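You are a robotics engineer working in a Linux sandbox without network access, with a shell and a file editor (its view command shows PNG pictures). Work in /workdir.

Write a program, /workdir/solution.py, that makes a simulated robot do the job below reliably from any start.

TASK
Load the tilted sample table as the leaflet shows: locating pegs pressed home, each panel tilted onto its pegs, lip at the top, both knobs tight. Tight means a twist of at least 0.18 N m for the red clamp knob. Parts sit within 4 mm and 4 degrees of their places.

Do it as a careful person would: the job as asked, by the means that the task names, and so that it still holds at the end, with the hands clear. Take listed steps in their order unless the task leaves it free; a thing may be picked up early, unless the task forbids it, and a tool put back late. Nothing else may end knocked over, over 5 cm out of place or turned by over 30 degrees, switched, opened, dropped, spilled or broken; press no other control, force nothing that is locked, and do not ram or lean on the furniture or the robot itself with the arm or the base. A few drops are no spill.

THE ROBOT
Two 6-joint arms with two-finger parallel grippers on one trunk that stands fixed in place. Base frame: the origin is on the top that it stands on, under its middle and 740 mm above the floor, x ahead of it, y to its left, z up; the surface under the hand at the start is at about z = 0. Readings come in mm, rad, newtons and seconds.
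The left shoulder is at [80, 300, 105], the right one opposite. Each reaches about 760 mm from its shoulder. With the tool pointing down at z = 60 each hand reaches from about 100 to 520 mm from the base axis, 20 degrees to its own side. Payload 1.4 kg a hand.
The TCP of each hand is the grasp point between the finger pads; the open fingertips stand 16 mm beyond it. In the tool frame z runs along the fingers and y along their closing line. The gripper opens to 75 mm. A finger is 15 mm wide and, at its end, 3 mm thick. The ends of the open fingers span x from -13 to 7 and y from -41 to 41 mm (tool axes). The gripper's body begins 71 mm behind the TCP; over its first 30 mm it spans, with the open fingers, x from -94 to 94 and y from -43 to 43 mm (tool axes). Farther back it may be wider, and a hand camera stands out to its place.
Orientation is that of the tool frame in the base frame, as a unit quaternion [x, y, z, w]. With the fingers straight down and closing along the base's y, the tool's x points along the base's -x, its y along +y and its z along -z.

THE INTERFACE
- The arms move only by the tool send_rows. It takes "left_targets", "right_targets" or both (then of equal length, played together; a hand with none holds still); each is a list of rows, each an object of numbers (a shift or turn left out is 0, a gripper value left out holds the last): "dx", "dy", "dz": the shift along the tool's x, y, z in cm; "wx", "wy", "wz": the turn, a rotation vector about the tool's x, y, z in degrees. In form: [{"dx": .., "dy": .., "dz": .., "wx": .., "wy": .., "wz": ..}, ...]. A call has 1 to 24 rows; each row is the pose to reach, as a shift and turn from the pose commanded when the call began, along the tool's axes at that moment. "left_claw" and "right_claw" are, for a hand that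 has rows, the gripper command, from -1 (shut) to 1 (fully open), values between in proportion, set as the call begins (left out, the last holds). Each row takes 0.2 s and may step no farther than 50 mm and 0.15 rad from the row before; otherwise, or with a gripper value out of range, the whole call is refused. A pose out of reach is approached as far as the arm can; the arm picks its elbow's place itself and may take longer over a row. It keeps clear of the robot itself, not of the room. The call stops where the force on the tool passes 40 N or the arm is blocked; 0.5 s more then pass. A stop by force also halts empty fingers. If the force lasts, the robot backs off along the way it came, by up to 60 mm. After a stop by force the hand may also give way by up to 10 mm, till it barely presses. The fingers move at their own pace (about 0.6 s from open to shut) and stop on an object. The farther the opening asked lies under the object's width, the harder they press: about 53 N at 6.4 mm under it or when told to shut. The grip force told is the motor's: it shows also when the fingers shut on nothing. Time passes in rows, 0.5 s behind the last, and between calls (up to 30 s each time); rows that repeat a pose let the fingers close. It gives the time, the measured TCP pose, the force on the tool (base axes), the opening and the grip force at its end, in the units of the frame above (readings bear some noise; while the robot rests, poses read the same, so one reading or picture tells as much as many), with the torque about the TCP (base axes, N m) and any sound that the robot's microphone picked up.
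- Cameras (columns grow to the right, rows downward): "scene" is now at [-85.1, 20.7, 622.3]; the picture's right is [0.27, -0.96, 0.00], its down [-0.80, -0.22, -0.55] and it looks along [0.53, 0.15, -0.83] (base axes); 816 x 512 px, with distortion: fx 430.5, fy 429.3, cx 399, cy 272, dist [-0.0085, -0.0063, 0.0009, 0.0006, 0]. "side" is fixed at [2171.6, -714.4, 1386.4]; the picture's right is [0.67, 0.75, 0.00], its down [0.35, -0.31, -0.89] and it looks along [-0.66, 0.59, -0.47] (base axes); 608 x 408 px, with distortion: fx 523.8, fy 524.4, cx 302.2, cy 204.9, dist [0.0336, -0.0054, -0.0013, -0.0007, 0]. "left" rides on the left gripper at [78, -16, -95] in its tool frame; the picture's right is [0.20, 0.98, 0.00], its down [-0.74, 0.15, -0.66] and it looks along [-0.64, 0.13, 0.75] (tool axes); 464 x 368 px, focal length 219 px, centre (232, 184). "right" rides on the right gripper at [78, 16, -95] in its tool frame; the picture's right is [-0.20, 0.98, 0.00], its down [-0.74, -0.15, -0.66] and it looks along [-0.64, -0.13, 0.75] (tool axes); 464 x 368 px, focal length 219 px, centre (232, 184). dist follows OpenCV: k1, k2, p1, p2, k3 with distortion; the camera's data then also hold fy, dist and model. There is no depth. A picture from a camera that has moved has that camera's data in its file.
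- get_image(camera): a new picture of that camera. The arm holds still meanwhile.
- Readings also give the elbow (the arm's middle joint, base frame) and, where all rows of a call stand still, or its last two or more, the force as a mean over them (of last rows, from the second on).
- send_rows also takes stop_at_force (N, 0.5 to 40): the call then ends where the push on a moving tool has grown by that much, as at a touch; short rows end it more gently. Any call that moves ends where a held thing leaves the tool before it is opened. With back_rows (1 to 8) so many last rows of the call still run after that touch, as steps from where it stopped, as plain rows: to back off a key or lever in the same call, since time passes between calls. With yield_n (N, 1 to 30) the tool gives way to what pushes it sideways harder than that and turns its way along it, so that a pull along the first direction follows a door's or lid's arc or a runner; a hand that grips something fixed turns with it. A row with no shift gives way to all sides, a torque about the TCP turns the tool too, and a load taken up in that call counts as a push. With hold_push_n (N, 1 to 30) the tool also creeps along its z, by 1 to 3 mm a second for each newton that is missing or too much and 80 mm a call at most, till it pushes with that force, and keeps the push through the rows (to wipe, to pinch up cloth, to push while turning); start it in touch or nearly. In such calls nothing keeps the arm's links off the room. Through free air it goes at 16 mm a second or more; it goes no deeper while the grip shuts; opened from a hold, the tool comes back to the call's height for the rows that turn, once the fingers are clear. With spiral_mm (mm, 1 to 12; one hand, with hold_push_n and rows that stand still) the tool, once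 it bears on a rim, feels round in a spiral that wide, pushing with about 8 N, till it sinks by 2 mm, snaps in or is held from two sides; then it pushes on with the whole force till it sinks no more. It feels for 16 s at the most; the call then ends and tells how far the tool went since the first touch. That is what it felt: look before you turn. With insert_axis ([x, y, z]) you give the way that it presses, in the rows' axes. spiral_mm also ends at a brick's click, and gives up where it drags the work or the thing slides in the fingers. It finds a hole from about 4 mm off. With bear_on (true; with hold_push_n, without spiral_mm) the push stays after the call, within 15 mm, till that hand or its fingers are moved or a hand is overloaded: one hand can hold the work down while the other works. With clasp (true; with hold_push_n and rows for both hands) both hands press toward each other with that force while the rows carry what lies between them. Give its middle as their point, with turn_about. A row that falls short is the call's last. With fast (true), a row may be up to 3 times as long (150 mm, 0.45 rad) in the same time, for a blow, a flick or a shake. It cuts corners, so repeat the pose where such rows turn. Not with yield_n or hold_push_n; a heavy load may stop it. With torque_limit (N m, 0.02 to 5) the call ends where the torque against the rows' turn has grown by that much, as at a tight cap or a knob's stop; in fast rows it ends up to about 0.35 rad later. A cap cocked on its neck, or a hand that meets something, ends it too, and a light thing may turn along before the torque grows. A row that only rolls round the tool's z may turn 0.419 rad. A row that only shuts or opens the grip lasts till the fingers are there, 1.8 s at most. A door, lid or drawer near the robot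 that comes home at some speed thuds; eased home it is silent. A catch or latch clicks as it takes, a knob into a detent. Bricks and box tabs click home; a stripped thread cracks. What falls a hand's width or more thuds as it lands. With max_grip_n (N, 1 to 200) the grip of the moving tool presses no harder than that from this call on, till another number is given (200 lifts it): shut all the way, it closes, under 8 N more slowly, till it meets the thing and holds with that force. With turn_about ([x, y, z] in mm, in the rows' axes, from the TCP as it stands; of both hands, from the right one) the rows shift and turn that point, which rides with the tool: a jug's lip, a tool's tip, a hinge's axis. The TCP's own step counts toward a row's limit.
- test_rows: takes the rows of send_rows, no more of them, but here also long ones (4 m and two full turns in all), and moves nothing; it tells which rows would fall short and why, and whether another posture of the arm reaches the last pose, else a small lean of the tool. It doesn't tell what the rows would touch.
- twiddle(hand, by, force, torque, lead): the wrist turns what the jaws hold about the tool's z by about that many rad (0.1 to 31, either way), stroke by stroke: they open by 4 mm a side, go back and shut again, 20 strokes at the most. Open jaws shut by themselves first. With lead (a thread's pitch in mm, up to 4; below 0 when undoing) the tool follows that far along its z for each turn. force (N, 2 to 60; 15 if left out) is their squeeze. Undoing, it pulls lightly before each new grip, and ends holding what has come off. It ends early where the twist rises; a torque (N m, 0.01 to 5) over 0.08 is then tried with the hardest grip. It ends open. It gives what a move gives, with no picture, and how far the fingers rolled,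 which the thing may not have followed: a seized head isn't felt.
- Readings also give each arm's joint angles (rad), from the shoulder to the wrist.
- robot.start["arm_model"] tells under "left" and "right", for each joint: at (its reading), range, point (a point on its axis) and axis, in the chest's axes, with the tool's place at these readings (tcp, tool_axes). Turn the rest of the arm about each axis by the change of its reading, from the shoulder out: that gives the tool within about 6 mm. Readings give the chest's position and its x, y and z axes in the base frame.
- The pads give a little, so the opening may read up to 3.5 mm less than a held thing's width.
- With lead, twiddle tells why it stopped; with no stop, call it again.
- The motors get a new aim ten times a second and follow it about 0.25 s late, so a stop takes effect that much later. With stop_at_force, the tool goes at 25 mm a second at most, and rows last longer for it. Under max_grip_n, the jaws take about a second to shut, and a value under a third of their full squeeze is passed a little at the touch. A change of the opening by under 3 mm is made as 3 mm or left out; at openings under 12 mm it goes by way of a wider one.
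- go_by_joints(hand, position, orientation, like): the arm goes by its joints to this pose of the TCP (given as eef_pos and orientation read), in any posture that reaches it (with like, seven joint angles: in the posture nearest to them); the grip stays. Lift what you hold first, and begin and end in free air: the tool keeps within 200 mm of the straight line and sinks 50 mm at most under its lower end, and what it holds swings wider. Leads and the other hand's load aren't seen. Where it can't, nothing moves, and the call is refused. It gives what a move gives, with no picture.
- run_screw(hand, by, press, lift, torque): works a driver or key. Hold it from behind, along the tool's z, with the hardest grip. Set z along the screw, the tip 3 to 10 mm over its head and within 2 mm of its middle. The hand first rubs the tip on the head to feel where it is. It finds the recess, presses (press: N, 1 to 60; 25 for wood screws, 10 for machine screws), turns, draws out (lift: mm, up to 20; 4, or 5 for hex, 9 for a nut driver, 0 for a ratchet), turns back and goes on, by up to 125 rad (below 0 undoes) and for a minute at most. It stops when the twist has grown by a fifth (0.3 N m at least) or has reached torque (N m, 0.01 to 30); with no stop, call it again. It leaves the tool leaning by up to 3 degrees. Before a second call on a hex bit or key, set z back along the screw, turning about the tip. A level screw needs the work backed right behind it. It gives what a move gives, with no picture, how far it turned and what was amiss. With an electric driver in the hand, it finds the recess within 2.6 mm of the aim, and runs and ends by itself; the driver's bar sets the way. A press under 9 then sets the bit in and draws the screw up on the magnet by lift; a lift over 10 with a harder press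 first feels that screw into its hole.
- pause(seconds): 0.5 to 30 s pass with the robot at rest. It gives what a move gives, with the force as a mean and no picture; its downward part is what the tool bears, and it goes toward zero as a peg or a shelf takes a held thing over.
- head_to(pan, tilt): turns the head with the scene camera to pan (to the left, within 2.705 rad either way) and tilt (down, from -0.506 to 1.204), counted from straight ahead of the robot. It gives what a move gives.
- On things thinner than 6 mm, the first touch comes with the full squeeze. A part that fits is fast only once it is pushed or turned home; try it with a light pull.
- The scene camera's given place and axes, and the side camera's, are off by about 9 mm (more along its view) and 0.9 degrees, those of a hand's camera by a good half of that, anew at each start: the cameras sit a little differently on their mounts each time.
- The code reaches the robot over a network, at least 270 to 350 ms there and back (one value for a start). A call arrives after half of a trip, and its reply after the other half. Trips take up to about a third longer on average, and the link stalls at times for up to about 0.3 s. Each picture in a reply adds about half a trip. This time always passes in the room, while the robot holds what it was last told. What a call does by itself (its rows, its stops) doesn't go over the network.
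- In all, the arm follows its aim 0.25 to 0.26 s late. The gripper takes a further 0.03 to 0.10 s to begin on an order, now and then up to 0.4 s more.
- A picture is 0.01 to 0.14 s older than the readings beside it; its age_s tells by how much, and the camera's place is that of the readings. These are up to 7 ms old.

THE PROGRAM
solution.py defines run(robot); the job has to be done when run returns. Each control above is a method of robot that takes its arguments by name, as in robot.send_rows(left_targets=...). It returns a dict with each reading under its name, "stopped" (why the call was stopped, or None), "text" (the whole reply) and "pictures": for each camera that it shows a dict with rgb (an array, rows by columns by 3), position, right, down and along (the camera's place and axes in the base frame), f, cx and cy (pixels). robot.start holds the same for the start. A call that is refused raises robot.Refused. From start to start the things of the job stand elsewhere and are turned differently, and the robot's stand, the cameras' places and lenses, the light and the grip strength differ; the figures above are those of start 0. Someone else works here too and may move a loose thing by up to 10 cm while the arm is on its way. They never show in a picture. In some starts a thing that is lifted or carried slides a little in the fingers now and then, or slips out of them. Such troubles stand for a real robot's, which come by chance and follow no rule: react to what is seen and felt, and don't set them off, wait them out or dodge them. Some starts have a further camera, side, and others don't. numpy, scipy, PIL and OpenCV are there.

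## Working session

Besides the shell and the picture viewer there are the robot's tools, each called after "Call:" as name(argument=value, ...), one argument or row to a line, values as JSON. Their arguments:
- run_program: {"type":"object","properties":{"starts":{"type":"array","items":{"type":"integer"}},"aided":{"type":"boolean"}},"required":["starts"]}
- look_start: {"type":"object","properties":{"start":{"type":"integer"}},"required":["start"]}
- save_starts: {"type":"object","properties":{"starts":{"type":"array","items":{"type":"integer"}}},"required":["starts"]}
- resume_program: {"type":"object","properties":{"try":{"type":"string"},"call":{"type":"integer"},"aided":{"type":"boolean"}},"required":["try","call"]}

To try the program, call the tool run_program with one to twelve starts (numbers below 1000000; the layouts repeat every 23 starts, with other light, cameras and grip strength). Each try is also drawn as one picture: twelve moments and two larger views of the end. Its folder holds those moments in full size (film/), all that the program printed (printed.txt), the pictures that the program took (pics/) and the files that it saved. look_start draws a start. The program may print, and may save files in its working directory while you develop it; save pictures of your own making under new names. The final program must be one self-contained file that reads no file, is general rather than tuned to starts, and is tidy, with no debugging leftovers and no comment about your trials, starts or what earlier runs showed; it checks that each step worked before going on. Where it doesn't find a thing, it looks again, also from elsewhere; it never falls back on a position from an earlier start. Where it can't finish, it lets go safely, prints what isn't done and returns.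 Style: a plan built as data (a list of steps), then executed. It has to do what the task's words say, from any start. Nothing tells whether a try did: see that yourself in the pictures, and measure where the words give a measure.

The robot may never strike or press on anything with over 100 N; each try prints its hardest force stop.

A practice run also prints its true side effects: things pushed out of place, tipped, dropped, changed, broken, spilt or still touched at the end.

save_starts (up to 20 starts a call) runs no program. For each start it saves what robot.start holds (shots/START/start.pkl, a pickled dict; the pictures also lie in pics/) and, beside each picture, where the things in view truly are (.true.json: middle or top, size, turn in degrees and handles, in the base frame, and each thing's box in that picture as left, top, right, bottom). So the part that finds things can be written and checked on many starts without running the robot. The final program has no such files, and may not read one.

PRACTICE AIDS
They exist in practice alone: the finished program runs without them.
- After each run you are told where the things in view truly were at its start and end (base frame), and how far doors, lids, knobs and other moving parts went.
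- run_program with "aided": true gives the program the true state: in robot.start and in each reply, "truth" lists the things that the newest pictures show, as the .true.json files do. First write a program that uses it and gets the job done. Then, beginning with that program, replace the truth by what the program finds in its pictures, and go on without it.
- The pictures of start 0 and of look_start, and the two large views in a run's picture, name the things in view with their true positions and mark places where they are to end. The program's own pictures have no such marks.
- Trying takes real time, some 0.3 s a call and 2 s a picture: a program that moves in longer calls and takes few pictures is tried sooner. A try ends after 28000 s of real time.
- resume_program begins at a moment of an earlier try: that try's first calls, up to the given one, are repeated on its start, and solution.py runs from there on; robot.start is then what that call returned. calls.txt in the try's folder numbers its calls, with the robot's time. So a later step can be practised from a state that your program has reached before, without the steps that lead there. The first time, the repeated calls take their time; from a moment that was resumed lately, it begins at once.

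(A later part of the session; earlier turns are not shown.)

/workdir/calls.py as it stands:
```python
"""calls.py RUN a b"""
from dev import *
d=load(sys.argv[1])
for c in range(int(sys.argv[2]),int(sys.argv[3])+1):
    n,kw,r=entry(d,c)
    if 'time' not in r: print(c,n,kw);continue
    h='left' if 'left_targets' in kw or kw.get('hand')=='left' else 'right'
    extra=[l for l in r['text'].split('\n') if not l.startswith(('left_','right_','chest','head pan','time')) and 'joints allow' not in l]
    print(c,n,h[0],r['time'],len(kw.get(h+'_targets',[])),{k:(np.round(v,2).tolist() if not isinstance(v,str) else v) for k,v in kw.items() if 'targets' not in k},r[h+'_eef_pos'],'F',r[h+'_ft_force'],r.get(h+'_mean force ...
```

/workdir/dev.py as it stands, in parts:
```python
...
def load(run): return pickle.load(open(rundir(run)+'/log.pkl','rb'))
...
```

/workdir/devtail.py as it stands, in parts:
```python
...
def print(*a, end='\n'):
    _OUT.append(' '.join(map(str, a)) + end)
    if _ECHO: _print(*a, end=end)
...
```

Call:
run_program(
  starts=[174,175,176,177,178,179,180,181,182,183,184,185],
)

```text
start 174: the program ran to its end; ended at 1211 s after 572 calls; force stops 0; side effects: none; picture: runs/057_start174/film.png
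truly, at the start (base frame, mm): silver sample panel middle [256.0, 361.0, 41.0], turned -66.0 degrees; gold sample panel middle [475.0, 451.0, 41.0], turned -78.0 degrees; black sample panel middle [534.0, -113.0, 41.0], turned -78.0 degrees; white locating peg middle [170.0, 10.0, 10.0], turned -148.0 degrees; white locating peg middle [250.0, 2.0, 10.0], turned 128.0 degrees; white locating peg middle [173.0, -86.0, 10.0], turned 89.0 degrees; white locating peg middle [273.0, -64.0, 10.0], turned -43.0 degrees; white locating peg middle [282.0, -231.0, 25.0], turned -86.0 degrees; white locating peg middle [336.0, -227.0, 25.0], turned -86.0 degrees; red clamp knob middle [331.0, -325.0, 13.0], turned 144.0 degrees; red clamp knob middle [513.0, -226.0, 13.0], turned -42.0 degrees; peg block middle [306.0, -177.0, 10.0], turned -86.0 degrees; panel rest middle [256.0, 361.0, 15.0], turned -66.0 degrees; panel rest middle [475.0, 451.0, 15.0], turned -78.0 degrees; panel rest middle [534.0, -113.0, 15.0], turned -78.0 degrees; batch tag carton middle [750.0, -485.0, 45.0], turned -101.0 degrees
truly, at the end (base frame, mm): silver sample panel middle [432.0, 24.0, 133.0], turned -90.0 degrees; gold sample panel middle [432.0, 276.0, 133.0], turned -90.0 degrees; black sample panel middle [432.0, 151.0, 133.0], turned -90.0 degrees; white locating peg middle [378.0, 119.0, 67.0], turned -97.0 degrees; white locating peg middle [378.0, 181.0, 67.0], turned -103.0 degrees; white locating peg middle [379.0, 245.0, 67.0], turned -110.0 degrees; white locating peg middle [379.0, 307.0, 67.0], turned -6.0 degrees; white locating peg middle [379.0, 55.0, 67.0], turned -126.0 degrees; white locating peg middle [378.0, -7.0, 67.0], turned -68.0 degrees; red clamp knob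 middle [433.0, 213.0, 139.0], turned 133.0 degrees; red clamp knob middle [433.0, 87.0, 139.0], turned 146.0 degrees; panel rest middle [257.0, 361.0, 15.0], turned -66.0 degrees; panel rest middle [476.0, 451.0, 15.0], turned -78.0 degrees; peg block middle [305.0, -177.0, 10.0], turned -86.0 degrees
The table is loaded.

start 175: the program ran to its end; ended at 1162 s after 541 calls; force stops 0; side effects: none; picture: runs/057_start175/film.png
truly, at the start (base frame, mm): silver sample panel middle [222.0, 279.0, 41.0], turned -56.0 degrees; gold sample panel middle [392.0, 453.0, 41.0], turned -102.0 degrees; black sample panel middle [484.0, -189.0, 41.0], turned -76.0 degrees; white locating peg middle [116.0, -86.0, 25.0], turned -68.0 degrees; white locating peg middle [294.0, -114.0, 10.0], turned -20.0 degrees; white locating peg middle [135.0, -134.0, 25.0], turned -68.0 degrees; white locating peg middle [337.0, -205.0, 10.0], turned 81.0 degrees; white locating peg middle [285.0, -244.0, 10.0], turned 61.0 degrees; white locating peg middle [205.0, -162.0, 25.0], turned -68.0 degrees; red clamp knob middle [540.0, -303.0, 13.0], turned -120.0 degrees; red clamp knob middle [612.0, -287.0, 13.0], turned 165.0 degrees; panel rest middle [222.0, 279.0, 15.0], turned -56.0 degrees; panel rest middle [484.0, -189.0, 15.0], turned -76.0 degrees; panel rest middle [392.0, 453.0, 15.0], turned -102.0 degrees; peg block middle [160.0, -124.0, 10.0], turned -68.0 degrees; batch tag carton middle [700.0, -535.0, 45.0], turned -101.0 degrees
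truly, at the end (base frame, mm): silver sample panel middle [382.0, -27.0, 133.0], turned -90.0 degrees; gold sample panel middle [382.0, 226.0, 133.0], turned -90.0 degrees; black sample panel middle [382.0, 100.0, 133.0], turned -90.0 degrees; white locating peg middle [329.0, 5.0, 67.0], turned -103.0 degrees; white locating peg middle [328.0, 257.0, 67.0], turned -6.0 degrees; white locating peg middle [329.0, 69.0, 67.0], turned -127.0 degrees; white locating peg middle [329.0, 131.0, 67.0], turned -104.0 degrees; white locating peg middle [329.0, 195.0, 67.0], turned -86.0 degrees; white locating peg middle [329.0, -57.0, 67.0], turned -88.0 degrees; red clamp knob middle [383.0, 163.0, 139.0], turned 91.0 degrees; red clamp knob middle [383.0, 37.0, 139.0], turned -105.0 degrees; panel rest middle [390.0, 452.0, 15.0], turned -102.0 degrees; panel rest middle [222.0, 279.0, 15.0], turned -56.0 degrees; peg block middle [160.0, -125.0, 10.0], turned -68.0 degrees; panel rest middle [484.0, -189.0, 15.0], turned -76.0 degrees
Setback in "press peg 1 home": the fingers missed the peg.
Setback in "press peg 1 home": the peg does not lie as it was seen.
The table is loaded.

start 176: the program ran to its end; ended at 1311 s after 604 calls; force stops 0; side effects: none; picture: runs/057_start176/film.png
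truly, at the start (base frame, mm): silver sample panel middle [252.0, 416.0, 41.0], turned -93.0 degrees; gold sample panel middle [434.0, 446.0, 41.0], turned -89.0 degrees; black sample panel middle [563.0, -142.0, 41.0], turned -118.0 degrees; white locating peg middle [107.0, -50.0, 10.0], turned -33.0 degrees; white locating peg middle [271.0, 24.0, 10.0], turned -7.0 degrees; white locating peg middle [288.0, -170.0, 25.0], turned -90.0 degrees; white locating peg middle [440.0, -186.0, 10.0], turned -78.0 degrees; white locating peg middle [179.0, -87.0, 10.0], turned -105.0 degrees; white locating peg middle [342.0, -222.0, 25.0], turned -90.0 degrees; red clamp knob middle [446.0, -385.0, 13.0], turned 163.0 degrees; red clamp knob middle [554.0, -354.0, 13.0], turned -58.0 degrees; panel rest middle [252.0, 416.0, 15.0], turned -93.0 degrees; peg block middle [315.0, -170.0, 10.0], turned -90.0 degrees; panel rest middle [434.0, 446.0, 15.0], turned -89.0 degrees; panel rest middle [563.0, -142.0, 15.0], turned -118.0 degrees; batch tag carton middle [750.0, -485.0, 45.0], turned -101.0 degrees
truly, at the end (base frame, mm): silver sample panel middle [432.0, 24.0, 133.0], turned -90.0 degrees; gold sample panel middle [432.0, 277.0, 133.0], turned -90.0 degrees; black sample panel middle [432.0, 151.0, 133.0], turned -90.0 degrees; white locating peg middle [378.0, 307.0, 67.0], turned -109.0 degrees; white locating peg middle [378.0, 245.0, 67.0], turned -101.0 degrees; white locating peg middle [379.0, -7.0, 67.0], turned -76.0 degrees; white locating peg middle [378.0, 181.0, 67.0], turned -103.0 degrees; white locating peg middle [378.0, 119.0, 67.0], turned -97.0 degrees; white locating peg middle [379.0, 55.0, 67.0], turned -40.0 degrees; red clamp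 knob middle [433.0, 213.0, 139.0], turned 167.0 degrees; red clamp knob middle [433.0, 87.0, 139.0], turned -7.0 degrees; panel rest middle [433.0, 447.0, 15.0], turned -89.0 degrees; peg block middle [315.0, -170.0, 10.0], turned -90.0 degrees
The table is loaded.

start 177: the program ran to its end; ended at 1225 s after 554 calls; force stops 0; side effects: none; picture: runs/057_start177/film.png
truly, at the start (base frame, mm): silver sample panel middle [224.0, 361.0, 41.0], turned -90.0 degrees; gold sample panel middle [430.0, 427.0, 41.0], turned -93.0 degrees; black sample panel middle [624.0, -140.0, 41.0], turned -69.0 degrees; white locating peg middle [195.0, -38.0, 25.0], turned -126.0 degrees; white locating peg middle [456.0, -205.0, 10.0], turned 153.0 degrees; white locating peg middle [164.0, -80.0, 25.0], turned -126.0 degrees; white locating peg middle [208.0, -112.0, 25.0], turned -126.0 degrees; white locating peg middle [298.0, -257.0, 10.0], turned 53.0 degrees; white locating peg middle [178.0, -154.0, 25.0], turned -126.0 degrees; red clamp knob middle [354.0, -387.0, 13.0], turned -23.0 degrees; red clamp knob middle [529.0, -306.0, 13.0], turned 0.0 degrees; panel rest middle [430.0, 427.0, 15.0], turned -93.0 degrees; panel rest middle [224.0, 361.0, 15.0], turned -90.0 degrees; panel rest middle [624.0, -140.0, 15.0], turned -69.0 degrees; peg block middle [186.0, -96.0, 10.0], turned -126.0 degrees; batch tag carton middle [750.0, -535.0, 45.0], turned -101.0 degrees
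truly, at the end (base frame, mm): silver sample panel middle [432.0, -24.0, 133.0], turned -90.0 degrees; gold sample panel middle [432.0, 227.0, 133.0], turned -90.0 degrees; black sample panel middle [432.0, 102.0, 133.0], turned -90.0 degrees; white locating peg middle [378.0, 69.0, 67.0], turned -117.0 degrees; white locating peg middle [379.0, 195.0, 67.0], turned -104.0 degrees; white locating peg middle [378.0, 5.0, 67.0], turned -173.0 degrees; white locating peg middle [379.0, -57.0, 67.0], turned -125.0 degrees; white locating peg middle [379.0, 257.0, 67.0], turned -80.0 degrees; white locating peg middle [379.0, 131.0, 67.0], turned 158.0 degrees; red clamp knob middle [433.0, 163.0, 139.0], turned 52.0 degrees; red clamp knob middle [433.0, 37.0, 139.0], turned 121.0 degrees; panel rest middle [224.0, 361.0, 15.0], turned -90.0 degrees; panel rest middle [429.0, 427.0, 15.0], turned -93.0 degrees; peg block middle [186.0, -96.0, 10.0], turned -126.0 degrees
Setback in "tighten the right knob": the fingers missed the knob.
The table is loaded.

start 178: the program ran to its end; ended at 1409 s after 665 calls; force stops 0; side effects: none; picture: runs/057_start178/film.png
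truly, at the start (base frame, mm): silver sample panel middle [255.0, 342.0, 41.0], turned -70.0 degrees; gold sample panel middle [465.0, 461.0, 41.0], turned -56.0 degrees; black sample panel middle [512.0, -184.0, 41.0], turned -89.0 degrees; white locating peg middle [218.0, -49.0, 10.0], turned -84.0 degrees; white locating peg middle [291.0, 67.0, 10.0], turned 136.0 degrees; white locating peg middle [164.0, -44.0, 10.0], turned 98.0 degrees; white locating peg middle [342.0, -170.0, 25.0], turned -90.0 degrees; white locating peg middle [211.0, -149.0, 10.0], turned -36.0 degrees; white locating peg middle [395.0, -216.0, 10.0], turned -37.0 degrees; red clamp knob middle [484.0, -279.0, 13.0], turned -8.0 degrees; red clamp knob middle [592.0, -382.0, 13.0], turned -12.0 degrees; panel rest middle [255.0, 342.0, 15.0], turned -70.0 degrees; peg block middle [315.0, -170.0, 10.0], turned -90.0 degrees; panel rest middle [512.0, -184.0, 15.0], turned -89.0 degrees; panel rest middle [465.0, 461.0, 15.0], turned -56.0 degrees; batch tag carton middle [750.0, -485.0, 45.0], turned -101.0 degrees
truly, at the end (base frame, mm): silver sample panel middle [432.0, 25.0, 133.0], turned -90.0 degrees; gold sample panel middle [432.0, 276.0, 133.0], turned -90.0 degrees; black sample panel middle [432.0, 151.0, 133.0], turned -90.0 degrees; white locating peg middle [379.0, 181.0, 67.0], turned -90.0 degrees; white locating peg middle [379.0, 307.0, 67.0], turned 72.0 degrees; white locating peg middle [378.0, 119.0, 67.0], turned -112.0 degrees; white locating peg middle [379.0, -7.0, 67.0], turned -51.0 degrees; white locating peg middle [378.0, 55.0, 67.0], turned 105.0 degrees; white locating peg middle [379.0, 245.0, 67.0], turned -7.0 degrees; red clamp knob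 middle [433.0, 213.0, 139.0], turned 147.0 degrees; red clamp knob middle [433.0, 87.0, 139.0], turned -87.0 degrees; panel rest middle [255.0, 342.0, 15.0], turned -70.0 degrees; panel rest middle [465.0, 461.0, 15.0], turned -56.0 degrees; peg block middle [315.0, -170.0, 10.0], turned -90.0 degrees
Setback in "press peg 5 home": the right hand cannot get at the peg.
Setback in "press peg 1 home": the right hand cannot get at the peg.
Setback in "press peg 1 home": the right hand cannot get at the peg.
Setback in "start the right knob": the knob does not lie as it was seen.
The table is loaded.

start 179: the program ran to its end; ended at 1163 s after 549 calls; force stops 0; side effects: none; picture: runs/057_start179/film.png
truly, at the start (base frame, mm): silver sample panel middle [223.0, 443.0, 41.0], turned -98.0 degrees; gold sample panel middle [427.0, 452.0, 41.0], turned -87.0 degrees; black sample panel middle [570.0, -204.0, 41.0], turned -68.0 degrees; white locating peg middle [244.0, -168.0, 25.0], turned -124.0 degrees; white locating peg middle [289.0, -198.0, 25.0], turned -124.0 degrees; white locating peg middle [215.0, -211.0, 25.0], turned -124.0 degrees; white locating peg middle [260.0, -241.0, 25.0], turned -124.0 degrees; white locating peg middle [186.0, -255.0, 25.0], turned -124.0 degrees; white locating peg middle [376.0, -279.0, 10.0], turned 155.0 degrees; red clamp knob middle [349.0, -421.0, 13.0], turned -79.0 degrees; red clamp knob middle [536.0, -416.0, 13.0], turned 141.0 degrees; panel rest middle [223.0, 443.0, 15.0], turned -98.0 degrees; peg block middle [237.0, -226.0, 10.0], turned -124.0 degrees; panel rest middle [570.0, -204.0, 15.0], turned -68.0 degrees; panel rest middle [427.0, 452.0, 15.0], turned -87.0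 degrees; leaflet middle [639.0, 418.0, 133.0], turned -90.0 degrees
truly, at the end (base frame, mm): silver sample panel middle [382.0, -26.0, 133.0], turned -90.0 degrees; gold sample panel middle [382.0, 227.0, 133.0], turned -90.0 degrees; black sample panel middle [382.0, 99.0, 133.0], turned -90.0 degrees; white locating peg middle [329.0, 5.0, 67.0], turned -123.0 degrees; white locating peg middle [328.0, 69.0, 67.0], turned -115.0 degrees; white locating peg middle [329.0, 131.0, 67.0], turned -143.0 degrees; white locating peg middle [328.0, -57.0, 67.0], turned -100.0 degrees; white locating peg middle [329.0, 257.0, 67.0], turned -103.0 degrees; white locating peg middle [328.0, 195.0, 67.0], turned -104.0 degrees; red clamp knob middle [383.0, 163.0, 139.0], turned -150.0 degrees; red clamp knob middle [383.0, 37.0, 139.0], turned -102.0 degrees; panel rest middle [223.0, 443.0, 15.0], turned -98.0 degrees; panel rest middle [427.0, 452.0, 15.0], turned -87.0 degrees; peg block middle [237.0, -227.0, 10.0], turned -124.0 degrees; leaflet middle [639.0, 418.0, 133.0], turned -90.0 degrees
Setback in "start the left knob": the fingers missed the knob.
Setback in "start the left knob": the knob does not lie as it was seen.
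The table is loaded.

start 180: the program ran to its end; ended at 1583 s after 727 calls; force stops 0; side effects: none; picture: runs/057_start180/film.png
truly, at the start (base frame, mm): silver sample panel middle [271.0, 353.0, 41.0], turned -90.0 degrees; gold sample panel middle [443.0, 384.0, 41.0], turned -82.0 degrees; black sample panel middle [599.0, -115.0, 41.0], turned -126.0 degrees; white locating peg middle [332.0, 20.0, 10.0], turned -83.0 degrees; white locating peg middle [331.0, -170.0, 25.0], turned -91.0 degrees; white locating peg middle [129.0, -168.0, 10.0], turned -70.0 degrees; white locating peg middle [330.0, -222.0, 25.0], turned -91.0 degrees; white locating peg middle [175.0, -234.0, 10.0], turned -39.0 degrees; white locating peg middle [409.0, -202.0, 10.0], turned -101.0 degrees; red clamp knob middle [334.0, -367.0, 13.0], turned -24.0 degrees; red clamp knob middle [508.0, -317.0, 13.0], turned 47.0 degrees; panel rest middle [271.0, 353.0, 15.0], turned -90.0 degrees; peg block middle [303.0, -222.0, 10.0], turned -91.0 degrees; panel rest middle [443.0, 384.0, 15.0], turned -82.0 degrees; panel rest middle [599.0, -115.0, 15.0], turned -126.0 degrees; batch tag carton middle [750.0, -535.0, 45.0], turned -101.0 degrees
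truly, at the end (base frame, mm): silver sample panel middle [432.0, -24.0, 133.0], turned -90.0 degrees; gold sample panel middle [432.0, 227.0, 133.0], turned -90.0 degrees; black sample panel middle [432.0, 101.0, 133.0], turned -90.0 degrees; white locating peg middle [379.0, 257.0, 67.0], turned 33.0 degrees; white locating peg middle [379.0, 5.0, 67.0], turned -53.0 degrees; white locating peg middle [379.0, 195.0, 67.0], turned 85.0 degrees; white locating peg middle [378.0, -57.0, 67.0], turned -63.0 degrees; white locating peg middle [379.0, 131.0, 67.0], turned 47.0 degrees; white locating peg middle [379.0, 69.0, 67.0], turned -79.0 degrees; red clamp knob middle [433.0, 163.0, 139.0], turned -21.0 degrees; red clamp knob middle [433.0, 37.0, 139.0], turned 173.0 degrees; panel rest middle [271.0, 353.0, 15.0], turned -90.0 degrees; panel rest middle [443.0, 384.0, 15.0], turned -82.0 degrees; peg block middle [302.0, -222.0, 10.0], turned -91.0 degrees
Setback in "press peg 3 home": the peg does not lie as it was seen.
Setback in "start the right knob": out of reach for the right arm.
The table is loaded.

start 181: the program ran to its end; ended at 1334 s after 615 calls; force stops 0; side effects: none; picture: runs/057_start181/film.png
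truly, at the start (base frame, mm): silver sample panel middle [240.0, 305.0, 41.0], turned -125.0 degrees; gold sample panel middle [468.0, 389.0, 41.0], turned -58.0 degrees; black sample panel middle [597.0, -131.0, 41.0], turned -114.0 degrees; white locating peg middle [442.0, -160.0, 10.0], turned 118.0 degrees; white locating peg middle [321.0, -38.0, 10.0], turned -103.0 degrees; white locating peg middle [263.0, -234.0, 10.0], turned -93.0 degrees; white locating peg middle [420.0, -238.0, 10.0], turned 56.0 degrees; white locating peg middle [132.0, -127.0, 25.0], turned -118.0 degrees; red clamp knob middle [351.0, -312.0, 13.0], turned 61.0 degrees; red clamp knob middle [402.0, -403.0, 13.0], turned -154.0 degrees; panel rest middle [240.0, 305.0, 15.0], turned -125.0 degrees; panel rest middle [468.0, 389.0, 15.0], turned -58.0 degrees; panel rest middle [597.0, -131.0, 15.0], turned -114.0 degrees; peg block middle [180.0, -94.0, 10.0], turned -118.0 degrees; batch tag carton middle [750.0, -535.0, 45.0], turned -101.0 degrees
truly, at the end (base frame, mm): silver sample panel middle [432.0, -27.0, 133.0], turned -90.0 degrees; gold sample panel middle [432.0, 226.0, 133.0], turned -90.0 degrees; black sample panel middle [432.0, 99.0, 133.0], turned -90.0 degrees; white locating peg middle [379.0, 195.0, 67.0], turned -112.0 degrees; white locating peg middle [379.0, 257.0, 67.0], turned -105.0 degrees; white locating peg middle [378.0, 69.0, 67.0], turned -69.0 degrees; white locating peg middle [378.0, 131.0, 67.0], turned -106.0 degrees; white locating peg middle [379.0, 5.0, 67.0], turned -176.0 degrees; white locating peg middle [378.0, -57.0, 67.0], turned -140.0 degrees; red clamp knob middle [433.0, 163.0, 139.0], turned 72.0 degrees; red clamp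 knob middle [433.0, 37.0, 139.0], turned -19.0 degrees; panel rest middle [240.0, 305.0, 15.0], turned -125.0 degrees; panel rest middle [468.0, 389.0, 15.0], turned -58.0 degrees; peg block middle [180.0, -94.0, 10.0], turned -118.0 degrees
The table is loaded.

start 182: the program ran to its end; ended at 1269 s after 592 calls; force stops 0; side effects: none; picture: runs/057_start182/film.png
truly, at the start (base frame, mm): silver sample panel middle [273.0, 368.0, 41.0], turned -89.0 degrees; gold sample panel middle [504.0, 420.0, 41.0], turned -99.0 degrees; black sample panel middle [535.0, -138.0, 41.0], turned -67.0 degrees; white locating peg middle [100.0, -32.0, 10.0], turned 113.0 degrees; white locating peg middle [323.0, -7.0, 10.0], turned 165.0 degrees; white locating peg middle [299.0, -155.0, 25.0], turned -90.0 degrees; white locating peg middle [353.0, -154.0, 25.0], turned -90.0 degrees; white locating peg middle [203.0, -230.0, 10.0], turned -178.0 degrees; white locating peg middle [222.0, -172.0, 10.0], turned 38.0 degrees; red clamp knob middle [370.0, -284.0, 13.0], turned -52.0 degrees; red clamp knob middle [511.0, -264.0, 13.0], turned -177.0 degrees; panel rest middle [273.0, 368.0, 15.0], turned -89.0 degrees; peg block middle [326.0, -154.0, 10.0], turned -90.0 degrees; panel rest middle [504.0, 420.0, 15.0], turned -99.0 degrees; panel rest middle [535.0, -138.0, 15.0], turned -67.0 degrees; batch tag carton middle [750.0, -485.0, 45.0], turned -101.0 degrees
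truly, at the end (base frame, mm): silver sample panel middle [432.0, 22.0, 133.0], turned -90.0 degrees; gold sample panel middle [432.0, 274.0, 133.0], turned -90.0 degrees; black sample panel middle [432.0, 150.0, 133.0], turned -90.0 degrees; white locating peg middle [379.0, 245.0, 67.0], turned -95.0 degrees; white locating peg middle [379.0, 307.0, 67.0], turned -102.0 degrees; white locating peg middle [379.0, -7.0, 67.0], turned -60.0 degrees; white locating peg middle [379.0, 55.0, 67.0], turned -51.0 degrees; white locating peg middle [378.0, 119.0, 67.0], turned -89.0 degrees; white locating peg middle [378.0, 181.0, 67.0], turned -118.0 degrees; red clamp knob middle [433.0, 213.0, 139.0], turned -43.0 degrees; red clamp knob middle [433.0, 87.0, 139.0], turned -23.0 degrees; panel rest middle [273.0, 368.0, 15.0], turned -89.0 degrees; panel rest middle [504.0, 420.0, 15.0], turned -99.0 degrees; peg block middle [326.0, -154.0, 10.0], turned -90.0 degrees
The table is loaded.

start 183: the program ran to its end; ended at 1437 s after 630 calls; force stops 0; side effects: none; picture: runs/057_start183/film.png
truly, at the start (base frame, mm): silver sample panel middle [244.0, 258.0, 41.0], turned -89.0 degrees; gold sample panel middle [469.0, 342.0, 41.0], turned -111.0 degrees; black sample panel middle [459.0, -296.0, 41.0], turned -71.0 degrees; white locating peg middle [181.0, -125.0, 10.0], turned 5.0 degrees; white locating peg middle [262.0, -113.0, 10.0], turned -151.0 degrees; white locating peg middle [221.0, -340.0, 25.0], turned -89.0 degrees; white locating peg middle [275.0, -339.0, 25.0], turned -89.0 degrees; white locating peg middle [154.0, -394.0, 10.0], turned 18.0 degrees; white locating peg middle [276.0, -391.0, 25.0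], turned -89.0 degrees; red clamp knob middle [358.0, -498.0, 13.0], turned 12.0 degrees; red clamp knob middle [427.0, -456.0, 13.0], turned 65.0 degrees; panel rest middle [469.0, 342.0, 15.0], turned -111.0 degrees; panel rest middle [244.0, 258.0, 15.0], turned -89.0 degrees; leaflet middle [678.0, 414.0, 133.0], turned -92.0 degrees; peg block middle [248.0, -340.0, 10.0], turned -89.0 degrees; panel rest middle [459.0, -296.0, 15.0], turned -71.0 degrees
truly, at the end (base frame, mm): silver sample panel middle [382.0, -126.0, 133.0], turned -90.0 degrees; gold sample panel middle [382.0, 128.0, 133.0], turned -90.0 degrees; black sample panel middle [382.0, -1.0, 133.0], turned -90.0 degrees; white locating peg middle [329.0, 31.0, 67.0], turned -68.0 degrees; white locating peg middle [328.0, 157.0, 67.0], turned 67.0 degrees; white locating peg middle [329.0, -31.0, 67.0], turned -128.0 degrees; white locating peg middle [329.0, -95.0, 67.0], turned -103.0 degrees; white locating peg middle [329.0, 95.0, 67.0], turned -76.0 degrees; white locating peg middle [328.0, -157.0, 67.0], turned -77.0 degrees; red clamp knob middle [383.0, 63.0, 139.0], turned 5.0 degrees; red clamp knob middle [383.0, -63.0, 139.0], turned 40.0 degrees; peg block middle [248.0, -340.0, 10.0], turned -89.0 degrees; panel rest middle [244.0, 258.0, 15.0], turned -89.0 degrees; panel rest middle [469.0, 342.0, 15.0], turned -111.0 degrees; panel rest middle [458.0, -296.0, 15.0], turned -71.0 degrees
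The table is loaded.

start 184: the program ran to its end; ended at 1241 s after 590 calls; force stops 0; side effects: none; picture: runs/057_start184/film.png
truly, at the start (base frame, mm): silver sample panel middle [152.0, 460.0, 41.0], turned -122.0 degrees; gold sample panel middle [440.0, 510.0, 41.0], turned -112.0 degrees; black sample panel middle [523.0, -87.0, 41.0], turned -61.0 degrees; white locating peg middle [220.0, 33.0, 10.0], turned -3.0 degrees; white locating peg middle [277.0, 3.0, 10.0], turned -16.0 degrees; white locating peg middle [238.0, -120.0, 25.0], turned -90.0 degrees; white locating peg middle [292.0, -120.0, 25.0], turned -90.0 degrees; white locating peg middle [277.0, -253.0, 10.0], turned 42.0 degrees; white locating peg middle [292.0, -172.0, 25.0], turned -90.0 degrees; red clamp knob middle [417.0, -219.0, 13.0], turned -47.0 degrees; red clamp knob middle [435.0, -332.0, 13.0], turned -76.0 degrees; peg block middle [265.0, -120.0, 10.0], turned -90.0 degrees; panel rest middle [152.0, 460.0, 15.0], turned -122.0 degrees; panel rest middle [523.0, -87.0, 15.0], turned -61.0 degrees; panel rest middle [440.0, 510.0, 15.0], turned -112.0 degrees; batch tag carton middle [700.0, -435.0, 45.0], turned -101.0 degrees
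truly, at the end (base frame, mm): silver sample panel middle [382.0, 74.0, 133.0], turned -90.0 degrees; gold sample panel middle [382.0, 327.0, 133.0], turned -90.0 degrees; black sample panel middle [382.0, 200.0, 133.0], turned -90.0 degrees; white locating peg middle [329.0, 231.0, 67.0], turned -90.0 degrees; white locating peg middle [329.0, 295.0, 67.0], turned -69.0 degrees; white locating peg middle [329.0, 105.0, 67.0], turned -119.0 degrees; white locating peg middle [328.0, 169.0, 67.0], turned -68.0 degrees; white locating peg middle [328.0, 357.0, 67.0], turned 96.0 degrees; white locating peg middle [328.0, 43.0, 67.0], turned -139.0 degrees; red clamp knob middle [383.0, 263.0, 139.0], turned -36.0 degrees; red clamp knob middle [383.0, 137.0, 139.0], turned -32.0 degrees; panel rest middle [152.0, 460.0, 15.0], turned -122.0 degrees; panel rest middle [441.0, 510.0, 15.0], turned -112.0 degrees; peg block middle [264.0, -120.0, 10.0], turned -90.0 degrees
Setback in "press peg 1 home": the peg does not lie as it was seen.
Setback in "press peg 1 home": the right arm was stopped: out of reach.
Setback in "press peg 1 home": the right arm was stopped: out of reach.
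Setback in "press peg 1 home": the right arm was stopped: out of reach.
The table is loaded.

start 185: the program ran to its end; ended at 1317 s after 594 calls; force stops 0; side effects: none; picture: runs/057_start185/film.png
truly, at the start (base frame, mm): silver sample panel middle [268.0, 372.0, 41.0], turned -64.0 degrees; gold sample panel middle [469.0, 472.0, 41.0], turned -113.0 degrees; black sample panel middle [541.0, -136.0, 41.0], turned -57.0 degrees; white locating peg middle [241.0, -29.0, 10.0], turned 76.0 degrees; white locating peg middle [296.0, 51.0, 10.0], turned 31.0 degrees; white locating peg middle [300.0, -148.0, 25.0], turned -98.0 degrees; white locating peg middle [353.0, -156.0, 25.0], turned -98.0 degrees; white locating peg middle [172.0, -238.0, 10.0], turned 126.0 degrees; white locating peg middle [346.0, -207.0, 25.0], turned -98.0 degrees; red clamp knob middle [405.0, -318.0, 13.0], turned -68.0 degrees; red clamp knob middle [538.0, -287.0, 13.0], turned 30.0 degrees; peg block middle [327.0, -152.0, 10.0], turned -98.0 degrees; panel rest middle [268.0, 372.0, 15.0], turned -64.0 degrees; panel rest middle [541.0, -136.0, 15.0], turned -57.0 degrees; panel rest middle [469.0, 472.0, 15.0], turned -113.0 degrees; batch tag carton middle [750.0, -485.0, 45.0], turned -101.0 degrees
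truly, at the end (base frame, mm): silver sample panel middle [432.0, 25.0, 133.0], turned -90.0 degrees; gold sample panel middle [432.0, 278.0, 133.0], turned -90.0 degrees; black sample panel middle [432.0, 151.0, 133.0], turned -90.0 degrees; white locating peg middle [379.0, 181.0, 67.0], turned -120.0 degrees; white locating peg middle [379.0, 245.0, 67.0], turned 104.0 degrees; white locating peg middle [378.0, 55.0, 67.0], turned -59.0 degrees; white locating peg middle [378.0, 119.0, 67.0], turned -58.0 degrees; white locating peg middle [379.0, 307.0, 67.0], turned -83.0 degrees; white locating peg middle [378.0, -7.0, 67.0], turned -59.0 degrees; red clamp knob middle [433.0, 213.0, 139.0], turned -45.0 degrees; red clamp knob middle [433.0, 87.0, 139.0], turned 92.0 degrees; panel rest middle [267.0, 372.0, 15.0], turned -64.0 degrees; panel rest middle [470.0, 472.0, 15.0], turned -113.0 degrees; peg block middle [326.0, -152.0, 10.0], turned -98.0 degrees
Setback in "press peg 3 home": the right arm was stopped: out of reach.
Setback in "press peg 3 home": the right arm was stopped: out of reach.
Setback in "press peg 3 home": the right arm was stopped: out of reach.
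Setback in "press peg 3 home": the right arm was stopped: out of reach.
Setback in "press peg 2 home": the peg does not lie as it was seen.
The table is loaded.
```

View /workdir/runs/057_start185/film.png

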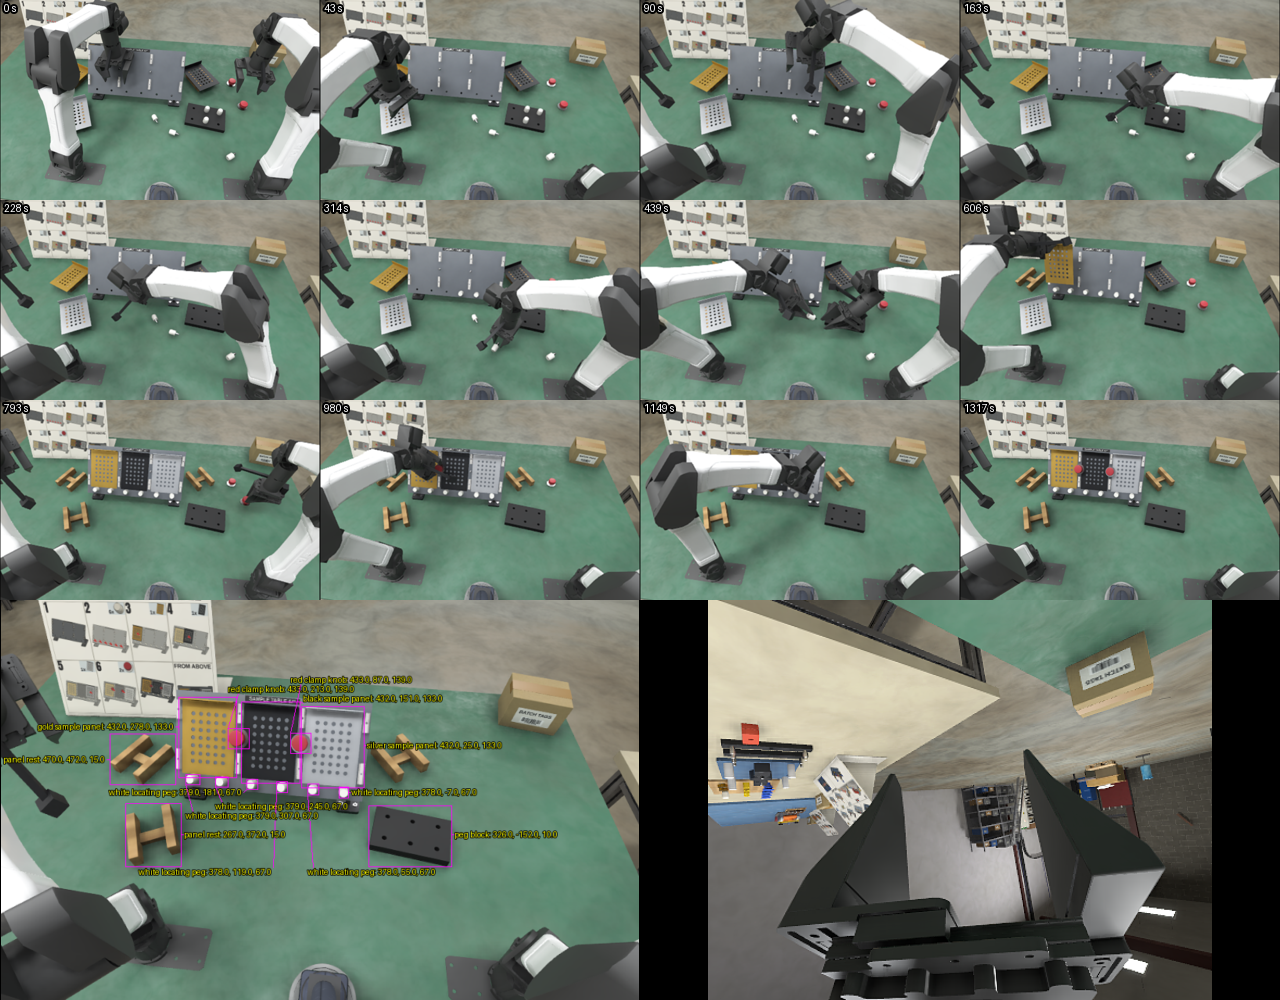

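```bash
cd /workdir && export OMP_NUM_THREADS=1 && grep -n -B2 -A3 "out of reach" runs/054_start162/out.txt | cut -c1-260 | head -30; ls runs/057_start185 runs/057_start185/film; grep -n -i "reach" runs/057_start185/calls.txt runs/057_start184/calls.txt | cut -c1-260 | head -20; head -3 runs/057_start185/calls.txt | cut -c1-300
```

```text
16-SLIP? 1.97 held 23 0.79 [ 2.8 -0.4 -5.3  0.   1.3 -0. ] table 111 0.8 [-0.2 -0.1 -0.5] tap 0.3 -0.1 9.4 > 4.8; 18 [ 1.5 -1.8 -2.1] 2 25 [ 2.5 -1.9 -6.6] 3 right [ 1.8 -0.3 -3.7]
17---- press peg 3 home call 130 t 269.1 real 368
18:Setback in "press peg 3 home": the right arm was stopped: out of reach.
19:Setback in "press peg 3 home": the right arm was stopped: out of reach.
20:Setback in "press peg 3 home": the right arm was stopped: out of reach.
21:Setback in "press peg 3 home": the right arm was stopped: out of reach.
22-put peg [190. -27.  12.]
23-held 38 0.86 [-0.5 -0.2 -0.   0.   0.4 -0. ] handover 55 0.95 [ 0.93 -1.45  0.99]
24-held 27 0.93 [ 0.5 -0.  -1.7 -0.  -0.8 -0. ] table 193 0.8 [ 0.4 -0.2 -0.3] tap -3.0 -2.3 14.7 > 14.9; tap -0.5 -0.1 9.8 > 7.6; 18 [-0.6 -0.5  4.9] 3 25 [-0.7 -0.2  0.4] 4 left [-0.5  1.   1. ]
--
56-peg 6 0.91 [ 0.  -0.3 -0. ] peg 5 0.91 [-0.  -0.3 -0.1] peg 4 0.88 [-0.1 -0.  -0. ] peg 3 0.86 [ 0.1  0.7 -0.3] peg 2 0.83 [-0.   0.3 -0.2] peg 1 0.81 [-0.2  0.1  0. ] gold 0.91 [ 0.8 -0.3 -1.1] black 0.94 [-1.6 -0.6 -1.9] silver 0.92 [-1.2 -0.3 -0.9] knob 
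57-ALL DONE 1351.4
58:setbacks: ['"press peg 3 home": the right arm was stopped: out of reach.', '"press peg 3 home": the right arm was stopped: out of reach.', '"press peg 3 home": the right arm was stopped: out of reach.', '"press peg 3 home": the right arm was stopped: out of
runs/057_start185:
calls.txt
film
film.png
pics
printed.txt
solution.py

runs/057_start185/film:
00_0s.png
01_43s.png
02_90s.png
03_163s.png
04_228s.png
05_314s.png
06_439s.png
07_606s.png
08_793s.png
09_980s.png
10_1149s.png
11_1317s.png
1 3.2 s send_rows
2 6.1 s send_rows
3 6.5 s get_image
```

```bash
cd /workdir && export OMP_NUM_THREADS=1 && python3 calls.py 54_162 130 146 | cut -c1-520 && cat > t162.py <<'EOF'
from dev import *
np.set_printoptions(precision=2,suppress=True,linewidth=160)
import collections
for f in sorted(glob.glob('runs/05[1346]_start*/log.pkl')):
    d=pickle.load(open(f,'rb'))
    for k,(n,kw,r) in enumerate(d['log']):
        if 'out of reach' in r.get('text',''):
            h='left' if 'left_targets' in kw else 'right'
            print(f.split('/')[1],k+d['first'],h,np.delete(r[h+'_joint angles'],2),r[h+'_eef_pos'],r['stopped'],[l for l in r['text'].split('\n') if 'out of reach' in l][0][:200])
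EOF
python3 t162.py
```

```text
130 send_rows r 269.1 5 {} [331.6, 114.8, 106.3] F [-0.5, -5.6, -3.9]  w 44.2 []
131 send_rows r 273.1 15 {'right_claw': 1.0} [178.9, -248.5, 74.9] F [3.9, 2.8, 2.0]  w 75.1 []
132 get_image {'camera': 'right'}
133 send_rows r 276.1 4 {'right_claw': -0.31} [177.6, -249.1, 49.0] F [-0.5, 0.1, 2.0]  w 26.2 ["right hand out of reach, approached as far as the arm can: row 4 (row 4: the arm would meet the robot's body; short by 7.0 mm and 0.0 rad)"]
134 send_rows r 277.7 3 {'max_grip_n': 200, 'right_claw': 0.17} [177.3, -249.3, 48.7] F [0.3, 1.2, 2.3] [-0.57, 0.56, 1.31] w 44.2 []
135 send_rows r 279.4 4 {'right_claw': 1.0} [177.5, -250.7, 72.7] F [0.1, -1.4, -2.6]  w 75.1 []
136 get_image {'camera': 'right'}
137 send_rows r 282.3 4 {'right_claw': -0.31} [176.2, -250.0, 52.4] F [1.4, -1.8, 3.1]  w 26.2 ["right hand out of reach, approached as far as the arm can: row 3 (row 3: the arm would meet the robot's body; short by 8.0 mm and 0.0 rad)"]
138 send_rows r 283.9 3 {'max_grip_n': 200, 'right_claw': 0.17} [176.4, -250.5, 51.4] F [-0.2, 0.3, 1.3] [0.95, 0.19, 1.64] w 44.2 []
139 send_rows r 286.1 6 {'right_claw': 1.0} [176.7, -250.3, 73.3] F [-3.9, 2.7, -2.6]  w 75.1 []
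140 get_image {'camera': 'right'}
141 send_rows r 289.0 4 {'right_claw': -0.31} [176.1, -249.6, 57.1] F [0.1, 0.3, 1.4]  w 26.2 ["right hand out of reach, approached as far as the arm can: row 3 (row 3: the arm would meet the robot's body; short by 13.0 mm and 0.0 rad)"]
142 send_rows r 290.6 3 {'max_grip_n': 200, 'right_claw': 0.17} [175.4, -249.6, 56.3] F [1.8, 2.0, 0.9] [1.28, 1.99, 1.95] w 44.2 []
143 send_rows r 296.0 19 {'right_claw': 1.0} [252.9, -144.2, 155.2] F [0.8, 0.9, 0.0]  w 75.1 []
144 send_rows r 300.6 19 {'right_claw': 1.0} [168.7, -236.2, 73.7] F [1.1, -1.7, 0.6]  w 75.1 []
145 get_image {'camera': 'right'}
146 send_rows r 303.3 4 {'right_claw': -0.15} [169.8, -236.7, 57.8] F [-1.3, 3.0, 3.1]  w 32.3 ["right hand out of reach, approached as far as the arm can: row 3 (row 3: the arm would meet the robot's body; short by 12.0 mm and 0.0 rad)"]
053_start144 595 right [0.94 0.31 1.53 0.79 2.13 1.2 ] [370.9, 34.7, 132.2] out of reach right hand out of reach, approached as far as the arm can: row 1 (row 1: the arm can't take that pose from this posture; short by 0.0 mm and 0.087 rad)
054_start154 554 right [0.87 0.41 1.4  0.76 2.13 1.11] [415.9, 40.5, 138.9] out of reach right hand out of reach, approached as far as the arm can: row 1 (row 1: the arm can't take that pose from this posture; short by 0.0 mm and 0.07 rad)
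054_start154 584 right [0.93 0.56 1.15 0.89 2.21 0.11] [423.0, 31.1, 148.0] out of reach right hand out of reach, approached as far as the arm can: row 1 (row 1: the arm can't take that pose from this posture; short by 0.0 mm and 0.07 rad)
054_start156 523 right [1.03 0.46 1.3  0.87 2.25 0.06] [379.3, 34.3, 151.4] out of reach right hand out of reach, approached as far as the arm can: row 1 (row 1: the arm can't take that pose from this posture; short by 0.0 mm and 0.07 rad)
054_start162 133 right [ 0.11 -0.43  2.47  1.15  1.57  1.03] [177.6, -249.1, 49.0] out of reach right hand out of reach, approached as far as the arm can: row 4 (row 4: the arm would meet the robot's body; short by 7.0 mm and 0.0 rad)
054_start162 137 right [ 0.11 -0.42  2.45  1.17  1.57  1.03] [176.2, -250.0, 52.4] out of reach right hand out of reach, approached as far as the arm can: row 3 (row 3: the arm would meet the robot's body; short by 8.0 mm and 0.0 rad)
054_start162 141 right [ 0.11 -0.44  2.44  1.19  1.57  1.04] [176.1, -249.6, 57.1] out of reach right hand out of reach, approached as far as the arm can: row 3 (row 3: the arm would meet the robot's body; short by 13.0 mm and 0.0 rad)
054_start162 146 right [ 0.85 -0.52  2.47  1.23  1.56 -1.37] [169.8, -236.7, 57.8] out of reach right hand out of reach, approached as far as the arm can: row 3 (row 3: the arm would meet the robot's body; short by 12.0 mm and 0.0 rad)
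056_start168 596 right [1.06 0.49 1.23 0.88 2.29 1.1 ] [370.4, 92.0, 156.4] out of reach right hand out of reach, approached as far as the arm can: row 1 (row 1: the arm can't take that pose from this posture; short by 0.0 mm and 0.07 rad)
056_start168 601 right [1.11 0.7  0.93 1.04 2.31 0.12] [373.1, 91.1, 155.6] out of reach right hand out of reach, approached as far as the arm can: row 1 (row 1: the arm can't take that pose from this posture; short by 0.0 mm and 0.07 rad)
```

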